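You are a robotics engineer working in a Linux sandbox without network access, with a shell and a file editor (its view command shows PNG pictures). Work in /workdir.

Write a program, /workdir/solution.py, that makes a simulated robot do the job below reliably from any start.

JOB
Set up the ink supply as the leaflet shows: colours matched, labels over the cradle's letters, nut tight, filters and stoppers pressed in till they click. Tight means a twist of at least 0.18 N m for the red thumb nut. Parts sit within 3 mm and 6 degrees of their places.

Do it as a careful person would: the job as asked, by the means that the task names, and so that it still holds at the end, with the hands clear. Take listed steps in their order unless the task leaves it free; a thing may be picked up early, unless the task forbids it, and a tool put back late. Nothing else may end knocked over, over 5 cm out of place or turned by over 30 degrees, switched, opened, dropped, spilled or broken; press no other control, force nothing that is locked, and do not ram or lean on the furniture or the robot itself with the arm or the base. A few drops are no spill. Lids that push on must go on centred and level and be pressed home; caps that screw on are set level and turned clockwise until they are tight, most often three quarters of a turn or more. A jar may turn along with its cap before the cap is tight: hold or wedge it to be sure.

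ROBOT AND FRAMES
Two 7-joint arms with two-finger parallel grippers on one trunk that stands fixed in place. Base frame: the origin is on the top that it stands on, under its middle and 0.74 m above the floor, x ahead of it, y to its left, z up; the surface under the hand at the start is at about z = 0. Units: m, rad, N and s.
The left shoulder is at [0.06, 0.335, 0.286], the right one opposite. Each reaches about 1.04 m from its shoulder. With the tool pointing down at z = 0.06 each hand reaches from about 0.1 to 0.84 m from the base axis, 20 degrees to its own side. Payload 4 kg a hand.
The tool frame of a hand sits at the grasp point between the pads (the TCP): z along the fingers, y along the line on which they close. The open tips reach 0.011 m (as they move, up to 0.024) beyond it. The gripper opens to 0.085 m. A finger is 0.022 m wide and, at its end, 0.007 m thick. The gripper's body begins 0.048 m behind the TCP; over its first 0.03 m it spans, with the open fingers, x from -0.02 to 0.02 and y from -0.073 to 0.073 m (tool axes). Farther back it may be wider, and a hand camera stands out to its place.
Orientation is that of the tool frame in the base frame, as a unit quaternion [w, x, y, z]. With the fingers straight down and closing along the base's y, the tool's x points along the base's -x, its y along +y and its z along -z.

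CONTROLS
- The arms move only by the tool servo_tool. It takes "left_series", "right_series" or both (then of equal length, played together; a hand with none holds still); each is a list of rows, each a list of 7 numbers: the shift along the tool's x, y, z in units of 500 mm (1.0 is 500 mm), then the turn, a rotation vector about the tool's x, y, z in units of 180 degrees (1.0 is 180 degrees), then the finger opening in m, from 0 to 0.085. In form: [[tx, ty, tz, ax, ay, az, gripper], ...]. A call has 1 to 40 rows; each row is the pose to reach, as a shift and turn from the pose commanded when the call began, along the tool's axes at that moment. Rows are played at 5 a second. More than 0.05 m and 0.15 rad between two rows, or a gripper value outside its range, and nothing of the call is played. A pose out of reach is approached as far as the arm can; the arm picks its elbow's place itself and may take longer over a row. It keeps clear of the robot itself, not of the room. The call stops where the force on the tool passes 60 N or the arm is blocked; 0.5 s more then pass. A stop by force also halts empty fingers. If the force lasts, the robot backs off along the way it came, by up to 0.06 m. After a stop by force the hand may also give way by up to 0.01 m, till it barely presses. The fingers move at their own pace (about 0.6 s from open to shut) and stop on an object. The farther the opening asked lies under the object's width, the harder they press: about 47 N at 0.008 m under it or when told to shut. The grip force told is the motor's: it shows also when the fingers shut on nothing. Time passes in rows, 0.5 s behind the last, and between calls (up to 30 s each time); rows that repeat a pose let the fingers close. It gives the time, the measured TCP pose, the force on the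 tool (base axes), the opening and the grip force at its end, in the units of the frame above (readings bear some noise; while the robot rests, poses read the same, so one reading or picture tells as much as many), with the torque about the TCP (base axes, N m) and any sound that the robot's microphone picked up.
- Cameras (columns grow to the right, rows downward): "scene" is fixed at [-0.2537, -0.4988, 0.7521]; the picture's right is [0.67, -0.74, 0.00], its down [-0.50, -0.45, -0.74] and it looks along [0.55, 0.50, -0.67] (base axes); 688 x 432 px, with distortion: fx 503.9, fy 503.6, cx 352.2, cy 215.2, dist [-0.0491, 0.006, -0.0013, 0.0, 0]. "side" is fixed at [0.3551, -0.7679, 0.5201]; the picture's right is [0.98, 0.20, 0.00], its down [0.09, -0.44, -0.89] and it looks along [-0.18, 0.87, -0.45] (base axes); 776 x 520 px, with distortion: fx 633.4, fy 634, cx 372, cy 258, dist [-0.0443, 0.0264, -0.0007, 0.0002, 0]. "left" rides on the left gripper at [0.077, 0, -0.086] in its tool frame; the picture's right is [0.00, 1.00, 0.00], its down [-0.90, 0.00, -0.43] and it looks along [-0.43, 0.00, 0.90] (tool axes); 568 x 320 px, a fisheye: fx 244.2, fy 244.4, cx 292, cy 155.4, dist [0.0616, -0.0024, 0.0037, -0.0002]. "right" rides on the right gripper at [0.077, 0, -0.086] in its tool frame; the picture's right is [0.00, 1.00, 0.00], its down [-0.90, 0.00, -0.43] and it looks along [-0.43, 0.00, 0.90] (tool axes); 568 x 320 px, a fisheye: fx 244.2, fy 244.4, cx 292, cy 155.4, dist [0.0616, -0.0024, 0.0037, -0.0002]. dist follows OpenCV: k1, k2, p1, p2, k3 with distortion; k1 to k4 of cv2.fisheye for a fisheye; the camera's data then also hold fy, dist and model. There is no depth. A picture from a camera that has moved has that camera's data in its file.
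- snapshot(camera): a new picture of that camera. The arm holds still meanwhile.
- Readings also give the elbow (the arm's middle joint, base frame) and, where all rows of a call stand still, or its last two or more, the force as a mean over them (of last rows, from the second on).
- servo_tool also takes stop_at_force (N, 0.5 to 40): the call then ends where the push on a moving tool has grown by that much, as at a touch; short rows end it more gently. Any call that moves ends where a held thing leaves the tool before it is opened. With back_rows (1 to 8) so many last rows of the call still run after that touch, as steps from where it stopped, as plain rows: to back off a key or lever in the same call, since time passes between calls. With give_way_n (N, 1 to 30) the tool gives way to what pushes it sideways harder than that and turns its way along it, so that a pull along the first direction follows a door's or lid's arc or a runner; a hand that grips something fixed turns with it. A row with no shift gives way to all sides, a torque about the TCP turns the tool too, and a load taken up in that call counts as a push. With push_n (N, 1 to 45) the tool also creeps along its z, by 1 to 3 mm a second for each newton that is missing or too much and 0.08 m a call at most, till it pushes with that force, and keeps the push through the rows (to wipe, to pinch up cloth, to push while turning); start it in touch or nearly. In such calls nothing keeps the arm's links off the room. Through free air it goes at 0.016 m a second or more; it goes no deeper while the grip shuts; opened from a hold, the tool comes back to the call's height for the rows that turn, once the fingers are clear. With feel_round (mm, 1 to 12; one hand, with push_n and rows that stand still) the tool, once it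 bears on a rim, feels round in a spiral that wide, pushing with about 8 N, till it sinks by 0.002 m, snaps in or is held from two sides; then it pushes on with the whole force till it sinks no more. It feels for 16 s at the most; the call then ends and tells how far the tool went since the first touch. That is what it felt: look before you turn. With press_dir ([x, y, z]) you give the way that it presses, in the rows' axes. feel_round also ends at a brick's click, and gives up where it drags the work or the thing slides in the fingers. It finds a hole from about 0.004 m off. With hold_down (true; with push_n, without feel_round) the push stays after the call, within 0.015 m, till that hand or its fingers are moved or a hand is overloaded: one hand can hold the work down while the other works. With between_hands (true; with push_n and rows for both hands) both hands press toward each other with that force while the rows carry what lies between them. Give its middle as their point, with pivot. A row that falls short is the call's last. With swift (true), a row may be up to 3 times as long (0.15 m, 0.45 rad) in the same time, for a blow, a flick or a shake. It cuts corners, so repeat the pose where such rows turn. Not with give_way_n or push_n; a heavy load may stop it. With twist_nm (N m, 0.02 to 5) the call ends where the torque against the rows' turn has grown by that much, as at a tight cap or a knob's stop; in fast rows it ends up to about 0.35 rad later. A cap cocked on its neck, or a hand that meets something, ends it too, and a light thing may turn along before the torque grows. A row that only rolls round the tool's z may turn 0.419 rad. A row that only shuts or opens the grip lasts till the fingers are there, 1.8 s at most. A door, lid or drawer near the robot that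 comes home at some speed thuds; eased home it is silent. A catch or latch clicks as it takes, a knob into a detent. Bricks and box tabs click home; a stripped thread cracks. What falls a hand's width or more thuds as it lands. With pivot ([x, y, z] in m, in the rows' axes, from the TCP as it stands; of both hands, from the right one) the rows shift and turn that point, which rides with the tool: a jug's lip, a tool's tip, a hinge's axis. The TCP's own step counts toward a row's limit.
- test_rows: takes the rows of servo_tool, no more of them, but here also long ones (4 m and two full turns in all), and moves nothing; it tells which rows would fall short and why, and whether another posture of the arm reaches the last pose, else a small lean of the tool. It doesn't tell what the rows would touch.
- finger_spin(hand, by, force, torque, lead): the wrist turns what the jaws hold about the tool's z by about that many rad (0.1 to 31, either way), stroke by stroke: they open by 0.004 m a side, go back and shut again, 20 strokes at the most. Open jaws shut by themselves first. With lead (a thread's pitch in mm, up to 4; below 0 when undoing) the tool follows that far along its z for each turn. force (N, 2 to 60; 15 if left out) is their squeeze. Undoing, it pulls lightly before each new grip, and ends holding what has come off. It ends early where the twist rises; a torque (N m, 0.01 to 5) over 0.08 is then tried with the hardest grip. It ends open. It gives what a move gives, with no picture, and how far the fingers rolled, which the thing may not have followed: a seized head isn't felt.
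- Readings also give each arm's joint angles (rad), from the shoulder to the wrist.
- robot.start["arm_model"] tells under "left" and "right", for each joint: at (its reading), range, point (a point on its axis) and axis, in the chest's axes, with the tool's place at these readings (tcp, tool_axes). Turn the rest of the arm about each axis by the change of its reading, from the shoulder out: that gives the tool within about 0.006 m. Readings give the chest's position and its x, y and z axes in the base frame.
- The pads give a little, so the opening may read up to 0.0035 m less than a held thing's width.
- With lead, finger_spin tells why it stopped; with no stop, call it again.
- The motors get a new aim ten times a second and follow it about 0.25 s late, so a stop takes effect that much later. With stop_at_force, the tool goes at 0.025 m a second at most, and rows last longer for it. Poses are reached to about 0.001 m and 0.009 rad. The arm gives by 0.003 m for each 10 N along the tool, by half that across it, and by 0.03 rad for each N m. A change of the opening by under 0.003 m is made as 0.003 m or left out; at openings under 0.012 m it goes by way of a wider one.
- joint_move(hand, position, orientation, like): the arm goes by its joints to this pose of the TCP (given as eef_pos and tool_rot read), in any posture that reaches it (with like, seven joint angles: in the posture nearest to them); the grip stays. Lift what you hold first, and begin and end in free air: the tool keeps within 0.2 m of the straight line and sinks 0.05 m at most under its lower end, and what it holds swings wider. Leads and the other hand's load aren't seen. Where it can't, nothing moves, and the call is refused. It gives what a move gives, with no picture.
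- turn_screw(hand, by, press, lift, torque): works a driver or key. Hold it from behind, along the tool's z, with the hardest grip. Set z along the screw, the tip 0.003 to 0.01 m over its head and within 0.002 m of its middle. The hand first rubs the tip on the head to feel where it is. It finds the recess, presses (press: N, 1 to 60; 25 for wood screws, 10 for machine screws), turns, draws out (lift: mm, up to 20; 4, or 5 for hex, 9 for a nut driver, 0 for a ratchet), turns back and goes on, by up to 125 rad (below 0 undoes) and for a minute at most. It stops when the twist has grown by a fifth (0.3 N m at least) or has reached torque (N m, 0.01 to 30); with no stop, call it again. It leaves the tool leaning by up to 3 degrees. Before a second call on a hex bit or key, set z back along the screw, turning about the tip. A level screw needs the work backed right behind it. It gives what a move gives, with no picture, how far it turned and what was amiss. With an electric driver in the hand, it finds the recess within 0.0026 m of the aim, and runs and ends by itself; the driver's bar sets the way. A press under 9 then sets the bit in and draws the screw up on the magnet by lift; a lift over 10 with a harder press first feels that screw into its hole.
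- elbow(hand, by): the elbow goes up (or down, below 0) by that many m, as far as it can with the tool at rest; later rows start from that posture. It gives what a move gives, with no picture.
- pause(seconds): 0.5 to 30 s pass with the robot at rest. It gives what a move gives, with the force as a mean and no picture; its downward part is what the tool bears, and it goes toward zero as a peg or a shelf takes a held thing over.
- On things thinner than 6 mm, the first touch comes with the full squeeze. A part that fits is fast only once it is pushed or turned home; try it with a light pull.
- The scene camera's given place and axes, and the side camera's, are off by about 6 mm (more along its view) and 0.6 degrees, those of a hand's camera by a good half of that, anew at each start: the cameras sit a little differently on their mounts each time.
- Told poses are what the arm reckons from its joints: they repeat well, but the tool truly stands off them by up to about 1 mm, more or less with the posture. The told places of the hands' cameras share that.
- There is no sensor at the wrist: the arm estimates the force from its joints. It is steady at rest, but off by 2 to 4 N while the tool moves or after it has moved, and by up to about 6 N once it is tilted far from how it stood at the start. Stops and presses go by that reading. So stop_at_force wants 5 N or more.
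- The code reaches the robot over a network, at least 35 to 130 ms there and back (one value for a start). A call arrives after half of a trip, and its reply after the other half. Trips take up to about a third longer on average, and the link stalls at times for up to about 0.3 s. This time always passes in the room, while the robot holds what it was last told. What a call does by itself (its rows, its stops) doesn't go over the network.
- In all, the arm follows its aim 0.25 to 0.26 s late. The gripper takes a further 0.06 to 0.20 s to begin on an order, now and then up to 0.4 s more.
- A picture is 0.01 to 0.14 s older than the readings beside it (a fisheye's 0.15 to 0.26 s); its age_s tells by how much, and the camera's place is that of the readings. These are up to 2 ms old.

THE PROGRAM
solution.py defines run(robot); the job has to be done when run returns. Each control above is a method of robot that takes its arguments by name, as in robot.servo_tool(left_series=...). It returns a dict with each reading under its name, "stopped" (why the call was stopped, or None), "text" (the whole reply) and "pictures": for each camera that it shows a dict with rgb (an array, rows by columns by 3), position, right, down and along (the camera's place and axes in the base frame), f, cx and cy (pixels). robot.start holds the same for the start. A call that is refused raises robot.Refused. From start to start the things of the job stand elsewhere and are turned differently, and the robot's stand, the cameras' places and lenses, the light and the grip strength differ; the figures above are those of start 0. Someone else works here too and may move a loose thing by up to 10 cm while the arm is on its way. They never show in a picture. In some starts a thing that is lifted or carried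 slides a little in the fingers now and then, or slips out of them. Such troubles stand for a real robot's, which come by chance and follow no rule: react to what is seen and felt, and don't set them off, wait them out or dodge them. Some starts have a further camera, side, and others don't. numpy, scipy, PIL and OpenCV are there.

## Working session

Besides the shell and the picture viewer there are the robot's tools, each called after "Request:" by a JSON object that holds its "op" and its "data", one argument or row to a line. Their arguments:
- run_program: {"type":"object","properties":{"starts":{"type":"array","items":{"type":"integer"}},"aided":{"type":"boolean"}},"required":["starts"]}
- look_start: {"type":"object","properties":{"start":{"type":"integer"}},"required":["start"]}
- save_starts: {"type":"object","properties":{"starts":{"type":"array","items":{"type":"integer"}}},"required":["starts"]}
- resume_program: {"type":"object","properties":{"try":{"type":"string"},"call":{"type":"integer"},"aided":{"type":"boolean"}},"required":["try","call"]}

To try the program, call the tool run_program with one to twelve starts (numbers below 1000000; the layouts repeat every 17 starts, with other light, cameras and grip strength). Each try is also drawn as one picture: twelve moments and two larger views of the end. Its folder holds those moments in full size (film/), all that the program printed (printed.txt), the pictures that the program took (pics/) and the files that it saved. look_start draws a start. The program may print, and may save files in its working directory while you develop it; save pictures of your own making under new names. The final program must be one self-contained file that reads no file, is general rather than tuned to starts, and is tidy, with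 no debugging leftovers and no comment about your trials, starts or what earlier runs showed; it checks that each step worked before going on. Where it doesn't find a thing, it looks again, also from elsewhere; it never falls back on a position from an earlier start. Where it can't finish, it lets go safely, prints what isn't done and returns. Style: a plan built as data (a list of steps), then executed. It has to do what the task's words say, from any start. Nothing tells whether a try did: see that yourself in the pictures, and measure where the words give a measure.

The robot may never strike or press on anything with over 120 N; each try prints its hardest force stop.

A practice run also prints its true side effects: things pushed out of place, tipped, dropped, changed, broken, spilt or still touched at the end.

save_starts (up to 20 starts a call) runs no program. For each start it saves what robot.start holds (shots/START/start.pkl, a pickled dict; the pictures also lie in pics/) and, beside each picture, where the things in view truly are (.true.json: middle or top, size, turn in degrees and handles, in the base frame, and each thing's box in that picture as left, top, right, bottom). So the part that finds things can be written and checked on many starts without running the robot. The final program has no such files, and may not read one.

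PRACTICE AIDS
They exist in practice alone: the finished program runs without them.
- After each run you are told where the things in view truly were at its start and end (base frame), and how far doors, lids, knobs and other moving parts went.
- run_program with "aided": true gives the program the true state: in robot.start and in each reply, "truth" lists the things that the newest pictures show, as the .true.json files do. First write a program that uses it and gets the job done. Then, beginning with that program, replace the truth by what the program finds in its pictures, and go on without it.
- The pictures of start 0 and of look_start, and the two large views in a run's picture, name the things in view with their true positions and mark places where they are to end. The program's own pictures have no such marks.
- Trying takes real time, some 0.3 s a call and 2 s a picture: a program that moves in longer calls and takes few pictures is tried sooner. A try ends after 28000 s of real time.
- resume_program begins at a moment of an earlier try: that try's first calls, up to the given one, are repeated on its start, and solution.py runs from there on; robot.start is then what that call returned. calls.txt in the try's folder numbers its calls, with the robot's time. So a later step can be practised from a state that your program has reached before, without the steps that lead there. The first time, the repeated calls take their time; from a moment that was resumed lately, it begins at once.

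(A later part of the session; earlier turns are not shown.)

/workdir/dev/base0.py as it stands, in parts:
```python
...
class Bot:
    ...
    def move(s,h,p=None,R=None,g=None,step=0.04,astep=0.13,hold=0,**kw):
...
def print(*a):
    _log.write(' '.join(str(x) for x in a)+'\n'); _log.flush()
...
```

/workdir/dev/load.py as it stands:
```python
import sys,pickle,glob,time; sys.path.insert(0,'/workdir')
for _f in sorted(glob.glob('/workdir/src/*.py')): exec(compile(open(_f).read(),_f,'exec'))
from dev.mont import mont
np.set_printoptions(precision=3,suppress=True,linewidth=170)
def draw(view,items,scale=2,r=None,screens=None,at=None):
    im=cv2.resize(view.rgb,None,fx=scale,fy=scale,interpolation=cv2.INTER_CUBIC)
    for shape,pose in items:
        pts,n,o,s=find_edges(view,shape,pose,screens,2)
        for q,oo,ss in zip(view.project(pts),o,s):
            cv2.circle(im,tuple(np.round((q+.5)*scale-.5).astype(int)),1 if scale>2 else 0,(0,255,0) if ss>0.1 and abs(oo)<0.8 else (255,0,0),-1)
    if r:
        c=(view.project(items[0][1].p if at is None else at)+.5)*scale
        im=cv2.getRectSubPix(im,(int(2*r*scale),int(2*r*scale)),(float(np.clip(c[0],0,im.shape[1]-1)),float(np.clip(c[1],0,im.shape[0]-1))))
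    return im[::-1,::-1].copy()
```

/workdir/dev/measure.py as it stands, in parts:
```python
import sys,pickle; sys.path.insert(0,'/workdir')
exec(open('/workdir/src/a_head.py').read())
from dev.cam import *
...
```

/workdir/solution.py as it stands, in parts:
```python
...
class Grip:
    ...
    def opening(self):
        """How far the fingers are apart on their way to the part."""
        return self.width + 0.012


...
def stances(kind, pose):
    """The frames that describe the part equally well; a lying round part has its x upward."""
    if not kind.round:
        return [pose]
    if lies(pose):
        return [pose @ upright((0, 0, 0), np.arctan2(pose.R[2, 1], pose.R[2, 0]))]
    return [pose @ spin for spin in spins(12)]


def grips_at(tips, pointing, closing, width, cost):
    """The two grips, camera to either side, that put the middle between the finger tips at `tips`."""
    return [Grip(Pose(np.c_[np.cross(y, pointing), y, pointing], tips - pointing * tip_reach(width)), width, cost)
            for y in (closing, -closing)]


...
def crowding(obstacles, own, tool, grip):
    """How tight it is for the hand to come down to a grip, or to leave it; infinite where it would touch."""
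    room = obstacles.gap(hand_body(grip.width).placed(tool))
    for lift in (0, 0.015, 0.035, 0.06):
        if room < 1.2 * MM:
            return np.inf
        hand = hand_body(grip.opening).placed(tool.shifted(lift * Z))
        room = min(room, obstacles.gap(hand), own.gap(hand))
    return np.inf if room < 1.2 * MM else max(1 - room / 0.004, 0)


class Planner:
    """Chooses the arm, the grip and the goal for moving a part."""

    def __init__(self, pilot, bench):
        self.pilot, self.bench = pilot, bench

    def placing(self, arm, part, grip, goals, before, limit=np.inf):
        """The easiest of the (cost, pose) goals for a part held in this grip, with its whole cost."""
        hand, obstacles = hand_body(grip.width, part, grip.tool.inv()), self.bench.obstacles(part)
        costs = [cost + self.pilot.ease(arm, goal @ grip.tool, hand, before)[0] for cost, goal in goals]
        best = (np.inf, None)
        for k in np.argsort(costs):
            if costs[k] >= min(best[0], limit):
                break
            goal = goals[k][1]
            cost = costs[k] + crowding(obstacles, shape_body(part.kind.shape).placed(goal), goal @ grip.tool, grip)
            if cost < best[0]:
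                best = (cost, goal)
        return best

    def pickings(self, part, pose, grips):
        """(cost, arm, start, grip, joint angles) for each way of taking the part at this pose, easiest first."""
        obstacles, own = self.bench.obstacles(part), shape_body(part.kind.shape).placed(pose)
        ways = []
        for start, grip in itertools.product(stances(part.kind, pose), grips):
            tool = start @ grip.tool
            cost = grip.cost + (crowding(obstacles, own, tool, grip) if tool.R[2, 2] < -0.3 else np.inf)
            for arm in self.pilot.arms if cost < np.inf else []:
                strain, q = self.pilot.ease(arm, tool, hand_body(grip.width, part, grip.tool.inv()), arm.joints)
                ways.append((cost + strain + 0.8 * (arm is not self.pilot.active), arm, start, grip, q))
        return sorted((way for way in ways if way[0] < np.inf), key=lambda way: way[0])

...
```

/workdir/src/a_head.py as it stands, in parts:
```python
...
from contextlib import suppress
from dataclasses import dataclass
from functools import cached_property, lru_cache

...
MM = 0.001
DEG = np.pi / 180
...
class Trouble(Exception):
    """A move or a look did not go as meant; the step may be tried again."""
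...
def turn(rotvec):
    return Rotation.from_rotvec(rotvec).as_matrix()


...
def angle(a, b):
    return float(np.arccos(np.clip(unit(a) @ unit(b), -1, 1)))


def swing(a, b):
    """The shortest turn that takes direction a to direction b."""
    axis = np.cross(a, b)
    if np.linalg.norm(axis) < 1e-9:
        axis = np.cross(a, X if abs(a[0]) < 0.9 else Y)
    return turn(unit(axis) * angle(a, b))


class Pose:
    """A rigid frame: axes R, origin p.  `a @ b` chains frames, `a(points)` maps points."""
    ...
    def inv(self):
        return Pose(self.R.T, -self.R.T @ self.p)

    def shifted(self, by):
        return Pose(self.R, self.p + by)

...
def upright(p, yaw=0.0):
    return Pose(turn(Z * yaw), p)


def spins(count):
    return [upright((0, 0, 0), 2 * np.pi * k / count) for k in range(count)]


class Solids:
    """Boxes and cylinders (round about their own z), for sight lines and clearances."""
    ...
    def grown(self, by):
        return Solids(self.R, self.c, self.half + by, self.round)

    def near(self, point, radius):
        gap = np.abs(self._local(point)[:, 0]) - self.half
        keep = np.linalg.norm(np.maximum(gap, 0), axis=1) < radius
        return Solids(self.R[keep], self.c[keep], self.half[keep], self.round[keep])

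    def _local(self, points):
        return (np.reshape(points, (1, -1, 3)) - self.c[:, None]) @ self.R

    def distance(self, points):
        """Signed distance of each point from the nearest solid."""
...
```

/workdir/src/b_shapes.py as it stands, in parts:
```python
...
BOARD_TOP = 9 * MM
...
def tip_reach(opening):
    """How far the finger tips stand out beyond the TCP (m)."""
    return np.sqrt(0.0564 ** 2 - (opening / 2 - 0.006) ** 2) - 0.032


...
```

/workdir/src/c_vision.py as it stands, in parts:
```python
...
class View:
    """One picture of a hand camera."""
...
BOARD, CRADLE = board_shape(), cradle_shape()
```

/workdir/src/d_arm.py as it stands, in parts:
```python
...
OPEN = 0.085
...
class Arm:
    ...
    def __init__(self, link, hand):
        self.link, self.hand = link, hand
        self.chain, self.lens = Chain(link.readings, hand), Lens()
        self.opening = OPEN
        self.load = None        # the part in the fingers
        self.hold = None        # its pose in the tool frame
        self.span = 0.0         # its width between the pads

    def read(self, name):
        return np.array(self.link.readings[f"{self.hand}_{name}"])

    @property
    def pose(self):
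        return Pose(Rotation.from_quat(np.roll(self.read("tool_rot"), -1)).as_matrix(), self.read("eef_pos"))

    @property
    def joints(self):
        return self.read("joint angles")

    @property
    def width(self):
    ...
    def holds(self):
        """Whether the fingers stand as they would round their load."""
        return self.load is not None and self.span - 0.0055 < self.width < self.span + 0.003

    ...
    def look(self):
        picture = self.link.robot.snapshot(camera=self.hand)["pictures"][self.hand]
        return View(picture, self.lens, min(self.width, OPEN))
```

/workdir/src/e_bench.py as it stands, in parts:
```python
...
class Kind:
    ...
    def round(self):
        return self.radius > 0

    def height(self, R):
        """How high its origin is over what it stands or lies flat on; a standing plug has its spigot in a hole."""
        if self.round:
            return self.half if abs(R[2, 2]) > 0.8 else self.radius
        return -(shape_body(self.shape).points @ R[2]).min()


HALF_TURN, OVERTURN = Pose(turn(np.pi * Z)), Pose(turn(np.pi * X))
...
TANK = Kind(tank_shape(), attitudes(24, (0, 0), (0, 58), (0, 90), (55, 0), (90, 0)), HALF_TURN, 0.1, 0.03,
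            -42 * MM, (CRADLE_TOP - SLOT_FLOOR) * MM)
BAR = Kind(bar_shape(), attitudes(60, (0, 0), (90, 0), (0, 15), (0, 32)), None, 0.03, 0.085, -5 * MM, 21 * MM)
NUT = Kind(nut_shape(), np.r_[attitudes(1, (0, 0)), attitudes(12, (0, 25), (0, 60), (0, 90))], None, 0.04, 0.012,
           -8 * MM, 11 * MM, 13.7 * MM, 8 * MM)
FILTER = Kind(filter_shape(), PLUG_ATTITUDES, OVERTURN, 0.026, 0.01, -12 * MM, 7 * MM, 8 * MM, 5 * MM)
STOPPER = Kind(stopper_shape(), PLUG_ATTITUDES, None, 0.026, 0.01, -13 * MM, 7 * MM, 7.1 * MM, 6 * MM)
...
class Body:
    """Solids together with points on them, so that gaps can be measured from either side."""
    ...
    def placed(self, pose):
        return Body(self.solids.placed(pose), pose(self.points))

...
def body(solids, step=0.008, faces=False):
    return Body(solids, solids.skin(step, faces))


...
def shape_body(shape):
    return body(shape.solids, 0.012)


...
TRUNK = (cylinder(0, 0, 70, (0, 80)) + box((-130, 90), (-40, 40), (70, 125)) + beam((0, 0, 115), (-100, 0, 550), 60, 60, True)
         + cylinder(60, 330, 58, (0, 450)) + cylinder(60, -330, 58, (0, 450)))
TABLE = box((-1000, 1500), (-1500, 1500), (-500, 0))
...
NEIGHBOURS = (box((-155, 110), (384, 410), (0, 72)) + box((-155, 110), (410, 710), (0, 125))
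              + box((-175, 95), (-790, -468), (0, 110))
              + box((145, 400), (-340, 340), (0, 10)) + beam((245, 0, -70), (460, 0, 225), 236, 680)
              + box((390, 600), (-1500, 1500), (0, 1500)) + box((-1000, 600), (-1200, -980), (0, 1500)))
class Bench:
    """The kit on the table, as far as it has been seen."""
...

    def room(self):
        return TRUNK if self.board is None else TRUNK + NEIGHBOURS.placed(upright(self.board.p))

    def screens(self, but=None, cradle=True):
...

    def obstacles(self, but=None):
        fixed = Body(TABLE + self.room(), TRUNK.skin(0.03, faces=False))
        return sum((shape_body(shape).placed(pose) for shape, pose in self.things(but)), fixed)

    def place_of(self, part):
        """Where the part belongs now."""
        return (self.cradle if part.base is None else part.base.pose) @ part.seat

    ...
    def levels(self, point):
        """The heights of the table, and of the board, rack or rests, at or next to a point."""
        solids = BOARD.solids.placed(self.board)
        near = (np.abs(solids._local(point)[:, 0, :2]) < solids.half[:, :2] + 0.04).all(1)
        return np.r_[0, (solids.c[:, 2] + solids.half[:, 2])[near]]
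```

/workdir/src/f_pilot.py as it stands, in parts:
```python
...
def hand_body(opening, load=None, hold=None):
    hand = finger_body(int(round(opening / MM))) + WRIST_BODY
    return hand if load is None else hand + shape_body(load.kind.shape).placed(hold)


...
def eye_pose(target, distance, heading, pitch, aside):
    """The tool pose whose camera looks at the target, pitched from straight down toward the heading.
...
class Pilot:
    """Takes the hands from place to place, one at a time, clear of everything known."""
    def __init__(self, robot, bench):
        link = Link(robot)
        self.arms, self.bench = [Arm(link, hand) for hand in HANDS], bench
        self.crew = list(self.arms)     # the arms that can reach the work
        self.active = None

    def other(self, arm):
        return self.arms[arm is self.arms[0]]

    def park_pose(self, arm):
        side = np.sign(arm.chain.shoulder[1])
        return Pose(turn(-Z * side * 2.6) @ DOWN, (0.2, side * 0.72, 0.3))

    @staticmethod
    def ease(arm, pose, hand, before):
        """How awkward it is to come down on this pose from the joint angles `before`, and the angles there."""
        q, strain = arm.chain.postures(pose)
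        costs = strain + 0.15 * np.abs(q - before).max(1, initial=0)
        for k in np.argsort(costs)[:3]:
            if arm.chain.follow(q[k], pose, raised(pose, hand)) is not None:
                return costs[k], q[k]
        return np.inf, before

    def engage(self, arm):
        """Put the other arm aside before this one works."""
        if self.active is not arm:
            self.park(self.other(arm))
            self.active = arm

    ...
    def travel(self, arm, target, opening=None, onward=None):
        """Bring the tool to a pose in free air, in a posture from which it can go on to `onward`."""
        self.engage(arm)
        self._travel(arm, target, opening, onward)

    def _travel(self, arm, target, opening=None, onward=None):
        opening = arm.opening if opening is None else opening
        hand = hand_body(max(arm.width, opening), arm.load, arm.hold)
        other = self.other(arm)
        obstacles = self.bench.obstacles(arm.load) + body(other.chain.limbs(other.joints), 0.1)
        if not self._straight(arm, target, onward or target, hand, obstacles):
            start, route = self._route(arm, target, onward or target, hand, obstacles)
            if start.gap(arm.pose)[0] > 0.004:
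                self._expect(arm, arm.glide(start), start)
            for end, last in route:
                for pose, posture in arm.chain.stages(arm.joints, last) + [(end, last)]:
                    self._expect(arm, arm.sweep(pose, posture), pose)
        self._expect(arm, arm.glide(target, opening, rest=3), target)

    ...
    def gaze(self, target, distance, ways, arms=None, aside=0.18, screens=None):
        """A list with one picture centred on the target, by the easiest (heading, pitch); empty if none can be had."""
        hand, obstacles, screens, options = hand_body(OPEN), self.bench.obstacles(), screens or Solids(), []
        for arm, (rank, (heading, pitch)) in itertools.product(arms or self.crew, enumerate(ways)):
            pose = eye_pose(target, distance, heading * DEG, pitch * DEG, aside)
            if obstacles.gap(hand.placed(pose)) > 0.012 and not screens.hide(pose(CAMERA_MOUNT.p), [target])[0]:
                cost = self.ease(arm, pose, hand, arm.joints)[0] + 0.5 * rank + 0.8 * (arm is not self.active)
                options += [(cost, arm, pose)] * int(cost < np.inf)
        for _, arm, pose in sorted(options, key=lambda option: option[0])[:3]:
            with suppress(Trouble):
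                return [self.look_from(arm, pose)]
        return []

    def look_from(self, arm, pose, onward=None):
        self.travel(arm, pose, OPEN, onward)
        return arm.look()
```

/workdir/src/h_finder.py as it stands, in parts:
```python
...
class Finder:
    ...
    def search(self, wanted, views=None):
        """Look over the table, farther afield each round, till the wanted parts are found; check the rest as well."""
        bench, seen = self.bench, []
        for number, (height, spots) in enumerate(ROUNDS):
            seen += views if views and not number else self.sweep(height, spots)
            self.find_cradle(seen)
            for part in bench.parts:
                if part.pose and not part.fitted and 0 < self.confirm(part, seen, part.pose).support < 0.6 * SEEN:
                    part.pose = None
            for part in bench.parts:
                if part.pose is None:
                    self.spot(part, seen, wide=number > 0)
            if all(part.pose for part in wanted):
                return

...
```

```bash
cd /workdir && cat > src/g_grips.py <<'E'


# ---------------------------------------------------------------- choosing how to move a part

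@dataclass
class Grip:
    tool: Pose              # the tool in the part's frame
    width: float
    cost: float
    final: bool = True      # whether the part can be fitted in this grip, not just moved

    @property
    def opening(self):
        """How far the fingers are apart on their way to the part."""
        return self.width + 0.012


@dataclass
class Transfer:
    cost: float = np.inf
    arm: Arm = None
    start: Pose = None
    grip: Grip = None
    goal: Pose = None
    final: bool = False     # whether the goal is the part's seat, or only a rest on the way


def lies(pose):
    return abs(pose.R[2, 2]) < 0.8


def stances(kind, pose):
    """The frames that describe the part equally well; a lying round part has its x upward."""
    if kind in (BAR, NUT) and pose.R[2, 2] < 0:
        pose = pose @ OVERTURN
    if not kind.round:
        return [pose]
    if lies(pose):
        pose = pose @ upright((0, 0, 0), np.arctan2(pose.R[2, 1], pose.R[2, 0]))
        return [pose, pose @ OVERTURN] if kind is NUT else [pose]
    return [pose @ spin for spin in spins(12)]


def grips_at(tips, pointing, closing, width, cost, final=True):
    """The two grips, camera to either side, that put the middle between the finger tips at `tips`."""
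    return [Grip(Pose(np.c_[np.cross(y, pointing), y, pointing], tips - pointing * tip_reach(width)), width, cost, final)
            for y in (closing, -closing)]


def leaning_grips(lean, along, corner, width, cost, final=True, frame=Pose()):
    """Grips with the hand leaning from the part's z toward its x.

    The edge of the tips crosses the axis `along` it toward -z, `corner` from that edge's far end."""
    pointing, edge = -np.cos(lean) * Z - np.sin(lean) * X, np.cos(lean) * X - np.sin(lean) * Z
    tips = -along * Z + (11 * MM - corner) * edge
    return grips_at(frame(tips), frame.R @ pointing, frame.R @ Y, width, cost, final)


def lying_grips(kind):
    """Grips on a round part that lies on its side.  Those from its upper end let it be stood up."""
    grips, ends = [], shape_body(kind.shape).points[:, 2]
    end_to_end = [Pose(turn(X * side * np.pi / 2), Z * (ends.max() + ends.min()) / 2) for side in (1, -1)]
    for lean, spare in itertools.product(np.array([30, 40, 50, 62, 75, 89]) * DEG, (2 * MM, 3.5 * MM)):
        corner = (kind.radius - spare) / np.cos(lean)
        beyond, cost = max(corner - 22 * MM, 0) * np.sin(lean), 400 * spare
        along, width = kind.half - spare + beyond, 2 * kind.radius
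        grips += leaning_grips(lean, along, corner, width, cost + abs(lean - 40 * DEG), kind is not NUT)
        if kind is not NUT and lean > 45 * DEG:
            grips += leaning_grips(lean, along, corner, width, cost + 0.5, False, OVERTURN)
            for frame in end_to_end:
                grips += leaning_grips(lean, 4 * MM + beyond, corner, np.ptp(ends), cost + 1.5, False, frame)
    return grips


def tank_grips():
    grips = []
    leans = np.array([0, 15, -15, 30, -30, 45, -45, 60, -60, 90, -90]) * DEG
    for (closing, width), lean, depth in itertools.product(((Y, 0.048), (X, 0.030)), leans, (14, 5)):
        pointing, level = turn(closing * lean) @ -Z, abs(lean) > 80 * DEG
        tips = (0 if level else 28 * Z) + min(depth, 10 if level else depth) * pointing
        grips += grips_at(tips * MM, pointing, closing, width, 2 * abs(lean) + (14 - depth) / 10, not level)
    return grips


def bar_grips():
    """Across its width; or across its height, so as to tip it back when it lies on its side."""
    grips = []
    for x, lean in itertools.product((0, 0.02, -0.02, 0.05, -0.05), (0, 0.5, -0.5)):
        cost = 20 * abs(x) + 2 * abs(lean)
        grips += grips_at(x * X - 3 * MM * Z + 11 * MM * abs(np.sin(lean)) * Z * 0.5, turn(Y * lean) @ -Z, Y, 0.014, cost, not lean)
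        for side in (Y, -Y):
            grips += grips_at(x * X + 2 * MM * side, turn(Z * lean) @ side, Z, 0.010, cost, False)
    return grips


def grips_for(kind, pose):
    if kind in (TANK, BAR):
        return tank_grips() if kind is TANK else bar_grips()
    width = 2 * kind.radius
    if lies(pose):
        return lying_grips(kind)
    if kind is NUT:
        return [leaning_grips(lean, along * MM, 11 * MM, width, 3 * lean + 0.3 * (4 - along), not lean and along > 0)[0]
                for lean in (0, 0.35, 0.6) for along in (4, 1, -2)]
    if pose.R[2, 2] > 0:
        return [grip for lean in (0, 0.35, 0.6) for grip in leaning_grips(lean, kind.half - 2 * MM, 11 * MM, width, lean)]
    return [grip for lean in (2.1, 2.3) for grip in leaning_grips(lean, -0.5 * MM, 2.5 * MM / np.cos(lean), width, 0, False)]


def rest_attitudes(kind, pose):
    """(cost, turn) for the ways in which a part may be put down, to be taken afresh."""
    if kind in (FILTER, STOPPER):
        return [(0, spin.R @ turn(-Y * np.pi / 2)) for spin in spins(10)]
    rests = [(0, spin.R) for spin in spins(12 if kind is NUT else 8)]
    if kind is TANK and lies(pose):
        axis = np.argmax(np.abs(pose.R[2, :2]))
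        rests += [(2, spin.R @ swing(pose.R[:, axis] * np.sign(pose.R[2, axis]), Z) @ pose.R) for spin in spins(8)]
    if kind is BAR and lies(pose):
        rests += [(2, spin.R @ turn(X * roll)) for spin in spins(4) for roll in (0.6, -0.6)]
    return rests


def crowding(obstacles, own, tool, grip):
    """How tight it is for the hand to come down to a grip, or to leave it; infinite where it would touch."""
    room = obstacles.gap(hand_body(grip.width).placed(tool))
    for lift in (0, 0.015, 0.035, 0.06):
        if room < 1.2 * MM:
            return np.inf
        hand = hand_body(grip.opening).placed(tool.shifted(lift * Z))
        room = min(room, obstacles.gap(hand), own.gap(hand))
    return np.inf if room < 1.2 * MM else max(1 - room / 0.004, 0)


class Planner:
    """Chooses the arm, the grip and the goal for moving a part."""

    def __init__(self, pilot, bench):
        self.pilot, self.bench = pilot, bench

    def plan(self, part, afresh=False):
        """The next move for the part: to its seat, or else to a rest from where that is possible."""
        seat = self.bench.place_of(part)
        seats = [(0, seat @ spin) for spin in spins({TANK: 1, BAR: 2, NUT: 12}.get(part.kind, 24))]
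        best = Transfer() if afresh else self.transfer(part, part.pose, seats, True)
        for spot in self.free_spots(part) if best.cost > 6 else []:
            rests = []
            for cost, R in rest_attitudes(part.kind, part.pose or self.pilot.carrier.load_pose):
                pose = Pose(R, spot + Z * part.kind.height(R))
                if part.kind is not NUT or not rests:
                    onward = min(self.transfer(part, pose, seats, True, held=False).cost, 8)
                rests += [(cost + onward + 400 * drop, pose.shifted(Z * drop)) for drop in (0, 3 * MM, 6 * MM)]
            best = min(best, self.transfer(part, part.pose, rests, False), key=lambda move: move.cost)
            if best.cost < 10:
                break
        if best.arm is None:
            raise Trouble(f"no way of moving the {part.name} is clear")
        return best

    def free_spots(self, part):
        """Places on the board with the most room round them."""
        grid = self.bench.board([(x, y, BOARD_TOP) for x in np.arange(-0.1, 0.11, 0.02) for y in np.arange(-0.26, 0.27, 0.02)])
        rack_and_rests = Solids(*(field[1:] for field in vars(BOARD.solids).values())).placed(self.bench.board)
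        room = (self.bench.screens(part) + self.bench.room() + rack_and_rests).distance(grid + 0.008 * Z)
        needed = np.linalg.norm(shape_body(part.kind.shape).points, axis=1).max() + 0.008
        spots = []
        for k in np.argsort(0.1 * np.linalg.norm(grid - (0.4, 0, 0), axis=1) - np.minimum(room, 0.1)):
            if room[k] > min(needed, 0.9 * room.max()) and all(np.linalg.norm(grid[k] - spot) > 0.07 for spot in spots):
                spots.append(grid[k])
        return spots[:4]

    def pickings(self, part, pose, final):
        """(cost, arm, start, grip, joint angles) for each way of taking the part at this pose, easiest first."""
        obstacles, own = self.bench.obstacles(part, pose.p), shape_body(part.kind.shape).placed(pose)
        starts, ways = stances(part.kind, pose), []
        for start, grip in itertools.product(starts, grips_for(part.kind, starts[0])):
            tool = start @ grip.tool
            if tool.R[2, 2] < -0.3 and (grip.final or not final):
                cost = grip.cost + crowding(obstacles, own, tool, grip)
                for arm in self.pilot.crew if cost < np.inf else []:
                    strain, q = self.pilot.ease(arm, tool, hand_body(grip.width, part, grip.tool.inv()), arm.joints)
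                    ways.append((cost + strain + 0.8 * (arm is not self.pilot.active), arm, start, grip, q))
        return sorted((way for way in ways if way[0] < np.inf), key=lambda way: way[0])

    def placing(self, arm, part, grip, goals, before, limit):
        """The easiest of the (cost, pose) goals for a part held in this grip, with its whole cost."""
        hand, obstacles = hand_body(grip.width, part, grip.tool.inv()), self.bench.obstacles(part)
        goals = [(cost, goal) for cost, goal in goals if cost < limit and (goal @ grip.tool).R[2, 2] < 0.1]
        costs = [cost + self.pilot.ease(arm, goal @ grip.tool, hand, before)[0] for cost, goal in goals]
        best = (np.inf, None)
        for k in np.argsort(costs):
            if costs[k] >= min(best[0], limit):
                break
            goal = goals[k][1]
            cost = costs[k] + crowding(obstacles, shape_body(part.kind.shape).placed(goal), goal @ grip.tool, grip)
            if cost < best[0]:
                best = (cost, goal)
        return best

    def transfer(self, part, pose, goals, final, held=True):
        """The best way of taking the part from this pose, or from the hand that holds it, to one of the goals."""
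        best, carrier = Transfer(), self.pilot.carrier
        if held and carrier:
            grip = replace(carrier.grasp, tool=carrier.hold.inv())
            ways = [(0, carrier, None, grip, carrier.joints)] * (grip.final or not final)
        else:
            ways = self.pickings(part, pose, final)
        for cost, arm, start, grip, q in ways:
            if cost + min(cost for cost, _ in goals) >= best.cost:
                break
            more, goal = self.placing(arm, part, grip, goals, q, best.cost - cost)
            if cost + more < best.cost:
                best = Transfer(cost + more, arm, start, grip, goal, final)
        return best
E
python3 - <<'E'
p='/workdir/src/a_head.py'; s=open(p).read()
s=s.replace("import dataclass\n","import dataclass, replace\n")
s=s.replace('''    def near(self, point, radius):
        gap = np.abs(self._local(point)[:, 0]) - self.half
        keep = np.linalg.norm(np.maximum(gap, 0), axis=1) < radius
        return Solids(self.R[keep], self.c[keep], self.half[keep], self.round[keep])
''','''    def __getitem__(self, keep):
        return Solids(self.R[keep], self.c[keep], self.half[keep], self.round[keep])

    def within(self, point, radius):
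        """Which of the solids come this near to the point."""
        return np.linalg.norm(np.maximum(np.abs(self._local(point)[:, 0]) - self.half, 0), axis=1) < radius

    def near(self, point, radius):
        return self[self.within(point, radius)]
''')
open(p,'w').write(s)
p='/workdir/src/g_grips.py'; s=open(p).read()
s=s.replace("Solids(*(field[1:] for field in vars(BOARD.solids).values())).placed","BOARD.solids[1:].placed")
open(p,'w').write(s)
p='/workdir/src/e_bench.py'; s=open(p).read()
s=s.replace('''    def room(self):
        return TRUNK if self.board is None else TRUNK + NEIGHBOURS.placed(upright(self.board.p))
''','''    def room(self, visit=None):
        """What stands round the board.  Its bounds are generous, so they give way where a part is to be fetched."""
        if self.board is None:
            return TRUNK
        neighbours = NEIGHBOURS.placed(upright(self.board.p))
        if visit is not None:
            neighbours = neighbours.grown(-np.clip(0.03 - neighbours.distance([visit])[0], 0, 0.04))
        return TRUNK + neighbours[neighbours.half.min(1) > 0]
''').replace('''    def obstacles(self, but=None):
        fixed = Body(TABLE + self.room(),''','''    def obstacles(self, but=None, visit=None):
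        fixed = Body(TABLE + self.room(visit),''')
s=s.replace('''        solids = BOARD.solids.placed(self.board)
        near = (np.abs(solids._local(point)[:, 0, :2]) < solids.half[:, :2] + 0.04).all(1)
        return np.r_[0, (solids.c[:, 2] + solids.half[:, 2])[near]]
''','''        solids = BOARD.solids.placed(self.board).near((*point[:2], BOARD_TOP), 0.04)
        return np.r_[0, solids.c[:, 2] + solids.half[:, 2]]
''')
open(p,'w').write(s)
p='/workdir/src/d_arm.py'; s=open(p).read()
s=s.replace("        self.span = 0.0         # its width between the pads\n","        self.grasp = None       # the grip in which it was taken\n")
s=s.replace("self.span - 0.0055 < self.width < self.span + 0.003","-0.0055 < self.width - self.grasp.width < 0.003")
s=s.replace('''        return View(picture, self.lens, min(self.width, OPEN))
''','''        return View(picture, self.lens, min(self.width, OPEN))
''')
s=s.replace('''    @property
    def load_pose(self):''','''    def body(self, opening):
        """The hand at this opening, unless it has a load."""
        return hand_body(self.width if self.load else opening, self.load, self.hold)

    @property
    def load_pose(self):''')
open(p,'w').write(s)
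p='/workdir/src/f_pilot.py'; s=open(p).read()
s=s.replace('''        self.active = None
''','''        self.active = None
        self.snags = []                 # (arm, pose) of aims that were not reached

    @property
    def carrier(self):
        """The arm that holds a part, if any."""
        return next((arm for arm in self.arms if arm.load), None)
''',1)
s=s.replace('''    @staticmethod
    def ease(arm, pose, hand, before):''','''    def ease(self, arm, pose, hand, before):''')
s=s.replace('''        costs = strain + 0.15 * np.abs(q - before).max(1, initial=0)
        for k in np.argsort(costs)[:3]:''','''        snags = sum(other is arm and np.less(pose.gap(snag), (0.03, 0.15)).all() for other, snag in self.snags)
        costs = strain + 0.15 * np.abs(q - before).max(1, initial=0) + 2 * snags
        for k in np.argsort(costs)[:3]:''')
s=s.replace('''        self.engage(arm)
        self._travel(arm, target, opening, onward)
''','''        self.engage(arm)
        try:
            self._travel(arm, target, opening, onward)
        except Trouble:
            self.snags += [(arm, target), (arm, onward or target)]
            raise
''')
s=s.replace("obstacles = self.bench.obstacles(arm.load) + body(","obstacles = self.bench.obstacles(arm.load, min(target.p, arm.pose.p, key=lambda p: p[2])) + body(")
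s=s.replace('''        hand, obstacles, screens, options = hand_body(OPEN), self.bench.obstacles(), screens or Solids(), []
        for arm, (rank, (heading, pitch)) in itertools.product(arms or self.crew, enumerate(ways)):
            pose = eye_pose(target, distance, heading * DEG, pitch * DEG, aside)
''','''        arms = [self.carrier] if self.carrier else arms or self.crew
        obstacles, screens, options = self.bench.obstacles(), screens or Solids(), []
        for arm, (rank, (heading, pitch)) in itertools.product(arms, enumerate(ways)):
            hand, pose = arm.body(OPEN), eye_pose(target, distance, heading * DEG, pitch * DEG, aside)
''')
s=s.replace('''        self.travel(arm, pose, OPEN, onward)
        return arm.look()''','''        self.travel(arm, pose, None if arm.load else OPEN, onward)
        view = arm.look()
        if arm.load:
            view.fingers += arm.load.kind.shape.solids.grown(3 * MM).placed(arm.load_pose)
        return view''')
open(p,'w').write(s)
p='/workdir/src/h_finder.py'; s=open(p).read()
s=s.replace('''                if part.pose is None:
                    self.spot(part, seen''','''                if part.pose is None and all(arm.load is not part for arm in self.pilot.arms):
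                    self.spot(part, seen''')
open(p,'w').write(s)
E
cat > dev/t6.py <<'E'
exec(open('/workdir/dev/load.py').read())
def world(st,seed=0):
    """bench from the saved truth; the axis heading of lying parts is random"""
    b=Bench(); rng=np.random.default_rng(st+100*seed); txt=open('truth_all.txt').read().split('-- ')[1:][st].split('\n')[1:]
    free=lambda k,c:next(p for p in b.parts if p.kind is k and p.pose is None and p.colour==c)
    for l in txt:
        if not l.strip(): continue
        w=l.split(); name=' '.join(w[:-5]); x,y,z,yaw,tilt=map(float,w[-5:])
        if name=='clamp bar': b.board=upright((x-.11,y+.21,0)); free(BAR,'white').pose=upright((x,y,z),yaw*DEG)
        elif name=='ink tank cradle': b.cradle=upright((x,y,.009),yaw*DEG)
        elif 'nut' in name: free(NUT,'red').pose=upright((x,y,z))
        elif 'ink tank' in name:
            R=turn(Z*yaw*DEG) if tilt<5 else turn(-X*tilt*DEG)@turn(Z*((np.pi if st==1 else 0) if st in(1,8,12) else np.pi/2))
            free(TANK,w[0]).pose=Pose(R,(x,y,z))@Pose(None,(0,0,-.006))
        elif 'filter' in name or 'stopper' in name:
            k=FILTER if 'filter' in name else STOPPER
            h=(yaw+90*rng.choice([-1,1]))*DEG if seed<2 else rng.uniform(0,7)
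            R=turn(Z*h)@turn(Y*(tilt if tilt!=91 else 90)*DEG); P=Pose(R,(x,y,z))@Pose(None,(0,0,.0005 if k is FILTER else .0035))
            if tilt==91: P.p[2]=(0.009 if z>.012 else 0)+k.radius
            free(k,'white' if k is FILTER else w[0]).pose=P
    return b
if __name__=='__main__':
  seed=int(sys.argv[1])
  for st in map(int,sys.argv[2:]):
    class R: start=pickle.load(open(f'shots/{st}/start.pkl','rb'))
    b=world(st,seed); pil=Pilot(R,b); pl=Planner(pil,b); out=[]; t=time.time()
    if st in(1,7,16): pil.crew=pil.arms[1:]
    for p in b.parts:
        s=p.name[:3]+{TANK:'T',STOPPER:'S'}.get(p.kind,'')+':'
        for k in range(4):
            try: T=pl.plan(p)
            except Trouble: s+='NONE'; break
            pil.active=T.arm; p.pose=T.goal
            s+='%s%.0f/%.0f'%(T.arm.hand[0],T.cost,angle(T.grip.tool.R[:,2],-Z)/DEG)
            if T.final: break
            s+='>'; p.pose=Pose(T.goal.R,(*T.goal.p[:2],.009+p.kind.height(T.goal.R)))
        p.pose=b.place_of(p); p.fitted=True; out.append(s)
    print(st,' '.join(out),'%.0fs'%(time.time()-t),flush=True)
E
python3 dev/t6.py 0 0 1 2 3 4 5 6 7 8 > tmp/o1 2>&1 & python3 dev/t6.py 0 9 10 11 12 13 14 15 16 > tmp/o2 2>&1; wait; cat tmp/o1 tmp/o2
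```

```text
Still running in the background as job /tmp/bash_jobs.1000/b12334bd8984 (pid 3541).
```

```bash
cd /workdir && cat tmp/o1 tmp/o2
```

```text
0 blaT:r1/0 cyaT:r2/15 yelT:r1/0 magT:r1/15 cla:r1/0 thu:r0/0 fil:NONE fil:r3/75 fil:l4/50 fil:l4/75 blaS:l7/90>l3/40 cyaS:l3/40 yelS:l1/0 magS:l3/40 48s
1 blaT:r4/0 cyaT:r3/45>r1/15 yelT:r2/15 magT:r2/30 cla:r2/0 thu:r1/0 fil:r3/75 fil:r3/89 fil:r10/91>r10/91>r10/91>r10/91> fil:r10/40>r10/40>r10/40>r10/40> blaS:r5/89 cyaS:r5/89 yelS:r3/40 magS:r3/30 421s
9 blaT:r1/0 cyaT:r1/0 yelT:r0/0 magT:r1/15 cla:r0/0 thu:r0/0 fil:NONE fil:NONE fil:r6/90>r2/40 fil:r2/50 blaS:r6/130>r3/40 cyaS:r7/90>r3/89 yelS:r6/118>r3/40 magS:NONE 200s
10 blaT:l1/0 cyaT:l1/0 yelT:l1/0 magT:l1/0 cla:r1/0 thu:r0/0 fil:r3/75 fil:r3/75 fil:r4/50 fil:r5/91>r2/40 blaS:r7/90>l3/40 cyaS:l6/62>l3/40 yelS:l3/30 magS:l7/90>l3/89 73s
Traceback (most recent call last):
  File "/workdir/dev/t6.py", line 26, in <module>
    b=world(st,seed); pil=Pilot(R,b); pl=Planner(pil,b); out=[]; t=time.time()
  File "/workdir/dev/t6.py", line 8, in world
    w=l.split(); name=' '.join(w[:-5]); x,y,z,yaw,tilt=map(float,w[-5:])
                                        ^^^^^^^^^^^^^^
ValueError: could not convert string to float: "'box':"
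```

```bash
cd /workdir && kill -- -$(cat /tmp/bash_jobs.1000/b12334bd8984/pid) 2>/dev/null; cat tmp/o1 | tail -n +3; grep -n "box'" truth_all.txt | cut -c1-150; sed -i "s/if not l.strip(): continue/if not l.strip() or 'box' in l: continue/" dev/t6.py; cat > dev/t17.py <<'E'
exec(open('/workdir/dev/t6.py').read().split("if __name__")[0])
# for each layout and port: which leans work at the port (best cost over azimuth), camera below / on top
for st in map(int,sys.argv[1:]):
    class R: start=pickle.load(open(f'shots/{st}/start.pkl','rb'))
    b=world(st); pil=Pilot(R,b); pl=Planner(pil,b); print('==',st)
    for p in b.parts:
        if p.kind in (FILTER,STOPPER):
            seats=[(0,b.place_of(p)@s) for s in spins(24)]; G=[g for g in lying_grips(p.kind) if g.final]; s=''
            for arm in pil.arms:
                s+=' '+arm.hand[0]+': '
                for cam in (0,1):
                    s+=' '.join('%3.1f'%c if c<10 else ' - ' for c in [pl.placing(arm,p,g,seats,arm.joints,np.inf)[0] for g in G[cam::4]])+' | '
            print('%-6s'%(p.name[:3]+p.base.colour[:3]),s,flush=True)
        p.pose=b.place_of(p); p.fitted=True
E
timeout 500 python3 dev/t17.py 1 7 > tmp/o1 & timeout 500 python3 dev/t17.py 16 4 > tmp/o2; wait; cat tmp/o1 tmp/o2
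```

```text
68:{'name': 'yellow t-shirt', 'centre': [0.321, -0.781, 0.038], 'corners': [[0.236, -0.845, 0.013], [0.383, -0.863, 0.018], [0.417, -0.735, 0.007], [0
130:{'name': 'dishtowel', 'centre': [0.362, 0.177, 0.025], 'corners': [[0.268, 0.109, 0.02], [0.42, 0.046, 0.01], [0.444, 0.212, 0.01], [0.289, 0.282,
153:{'name': 'yellow t-shirt', 'centre': [0.321, -0.781, 0.038], 'corners': [[0.236, -0.845, 0.013], [0.384, -0.863, 0.018], [0.417, -0.735, 0.007], [
204:{'name': 'yellow t-shirt', 'centre': [0.321, -0.681, 0.038], 'corners': [[0.236, -0.745, 0.013], [0.383, -0.763, 0.018], [0.417, -0.635, 0.007], [
== 1
filbla  l: 0.6 0.6 0.7 0.7 0.4 0.6 | 0.3 0.4 0.5 0.5 0.4 0.4 |  r:  -   -   -   -  0.6  -  |  -   -   -   -  0.6  -  | 
filcya  l:  -   -   -   -  1.0  -  |  -   -   -   -  1.1  -  |  r:  -   -   -   -  0.6 0.6 |  -   -   -   -  0.5 0.6 | 
filyel  l: 0.9 0.9 0.9 0.9 0.9 1.0 | 0.7 0.7 0.7 0.8 0.8 0.8 |  r:  -   -   -   -   -   -  |  -   -   -   -   -   -  | 
filmag  l:  -   -   -   -   -   -  |  -   -   -   -   -   -  |  r:  -   -   -   -   -   -  |  -   -   -   -   -   -  | 
blabla  l:  -   -   -   -   -   -  |  -   -   -   -   -   -  |  r:  -   -   -   -   -   -  |  -   -   -   -   -   -  | 
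cyacya  l:  -   -   -   -   -   -  |  -   -   -   -   -   -  |  r:  -   -   -   -   -  1.5 |  -   -   -   -   -   -  | 
yelyel  l:  -   -   -   -   -   -  |  -   -   -   -   -   -  |  r:  -   -   -   -   -   -  |  -   -   -   -   -   -  | 
magmag  l:  -   -   -   -   -   -  |  -   -   -   -   -   -  |  r:  -   -   -   -   -   -  |  -   -   -   -   -   -  | 
== 7
filbla  l: 0.5 0.6 0.6 0.7 0.4 0.4 | 0.4 0.4 0.5 0.6 0.4 0.5 |  r: 0.7 0.7 0.9 1.0 0.6  -  | 0.8 0.8 0.8 0.9 0.5  -  | 
filcya  l: 0.6 0.8 0.7 0.7 0.6 0.6 | 0.4 0.6 0.7 0.7 0.8 1.2 |  r:  -   -   -   -  0.7 0.8 |  -   -   -   -  0.4 0.7 | 
filyel  l: 0.7 0.7 0.6 0.7 0.6 1.1 | 0.5 0.6 0.6 0.6 0.5 1.5 |  r:  -   -  2.2 1.8 1.4 1.0 |  -   -  2.2 1.7 1.3 0.9 | 
filmag  l: 0.7 0.6 0.6 0.7 0.6  -  | 0.4 0.5 0.5 0.6 0.5  -  |  r:  -   -   -   -   -   -  |  -   -   -   -   -   -  | 
blabla  l:  -   -   -   -   -   -  |  -   -   -   -   -   -  |  r:  -   -   -   -   -  1.1 |  -   -   -   -   -  0.9 | 
cyacya  l:  -   -   -   -   -   -  |  -   -   -   -   -   -  |  r:  -   -   -   -   -  0.9 |  -   -   -   -   -  0.7 | 
yelyel  l:  -   -   -   -   -   -  |  -   -   -   -   -   -  |  r:  -   -   -   -   -   -  |  -   -   -   -   -   -  | 
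magmag  l:  -   -   -   -   -   -  |  -   -   -   -   -   -  |  r:  -   -   -   -   -  2.3 |  -   -   -   -   -   -  | 
== 16
filbla  l: 0.5 0.4 0.5 0.6 0.4 0.5 | 0.5 0.6 0.6 0.7 0.6 0.5 |  r: 0.4 0.5 0.6 0.7 0.6 0.6 | 0.7 0.7 0.7 0.7 0.5 0.5 | 
filcya  l: 0.5 0.5 0.6 0.7 0.6 0.6 | 0.4 0.7 0.6 0.7 0.5 0.5 |  r:  -  2.1 1.8 1.7 0.7 0.7 |  -  2.1 1.7 1.7 0.5 0.5 | 
filyel  l: 0.6 0.6 0.7 0.7 0.6 0.7 | 0.7 0.8 0.7 0.7 0.9 0.9 |  r: 1.1 1.1 1.0 0.9 0.7 0.6 | 1.4 1.2 1.0 0.9 0.7 0.6 | 
filmag  l: 0.6 0.8 0.8 0.7 0.6 0.7 | 0.7 0.9 0.8 0.9 1.0 1.3 |  r:  -   -   -   -  1.4 0.9 |  -   -   -   -  1.3 0.8 | 
blabla  l:  -   -   -   -   -   -  |  -   -   -   -   -   -  |  r:  -   -   -   -   -  0.9 |  -   -   -   -   -  1.5 | 
cyacya  l:  -   -   -   -   -   -  |  -   -   -   -   -   -  |  r:  -   -   -   -   -  0.9 |  -   -   -   -   -  0.8 | 
yelyel  l:  -   -   -   -   -   -  |  -   -   -   -   -   -  |  r:  -   -   -   -   -  1.8 |  -   -   -   -   -   -  | 
magmag  l:  -   -   -   -   -   -  |  -   -   -   -   -   -  |  r:  -   -   -   -   -  1.2 |  -   -   -   -   -   -  | 
== 4
filbla  l: 0.8 0.8 1.1  -  0.9  -  | 0.6 0.6 0.9  -  0.9  -  |  r: 1.4  -   -   -  0.6 1.7 | 1.9  -   -   -  0.5 1.6 | 
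filcya  l: 0.7 0.7 0.7 0.7 0.6 0.9 | 0.5 0.5 0.6 0.6 0.5  -  |  r: 1.8  -   -   -  0.6 0.8 | 1.7  -   -   -  0.6 0.8 | 
filyel  l: 0.8 0.8 0.8  -   -   -  | 0.6 0.6  -   -   -   -  |  r: 1.6  -   -   -   -   -  | 1.9  -   -   -   -   -  | 
filmag  l: 0.8 0.7 0.7  -   -   -  | 0.6 0.6 0.6  -   -   -  |  r:  -   -   -   -   -   -  |  -   -   -   -   -   -  | 
blabla  l:  -   -   -   -   -  1.2 |  -   -   -   -   -  1.1 |  r:  -   -   -   -   -   -  |  -   -   -   -   -   -  | 
cyacya  l:  -   -   -   -   -  0.9 |  -   -   -   -   -  0.9 |  r:  -   -   -   -   -   -  |  -   -   -   -   -   -  | 
yelyel  l:  -   -   -   -   -  1.0 |  -   -   -   -   -  0.9 |  r:  -   -   -   -   -   -  |  -   -   -   -   -   -  | 
magmag  l:  -   -   -   -   -   -  |  -   -   -   -   -   -  |  r:  -   -   -   -   -   -  |  -   -   -   -   -   -  | 
```

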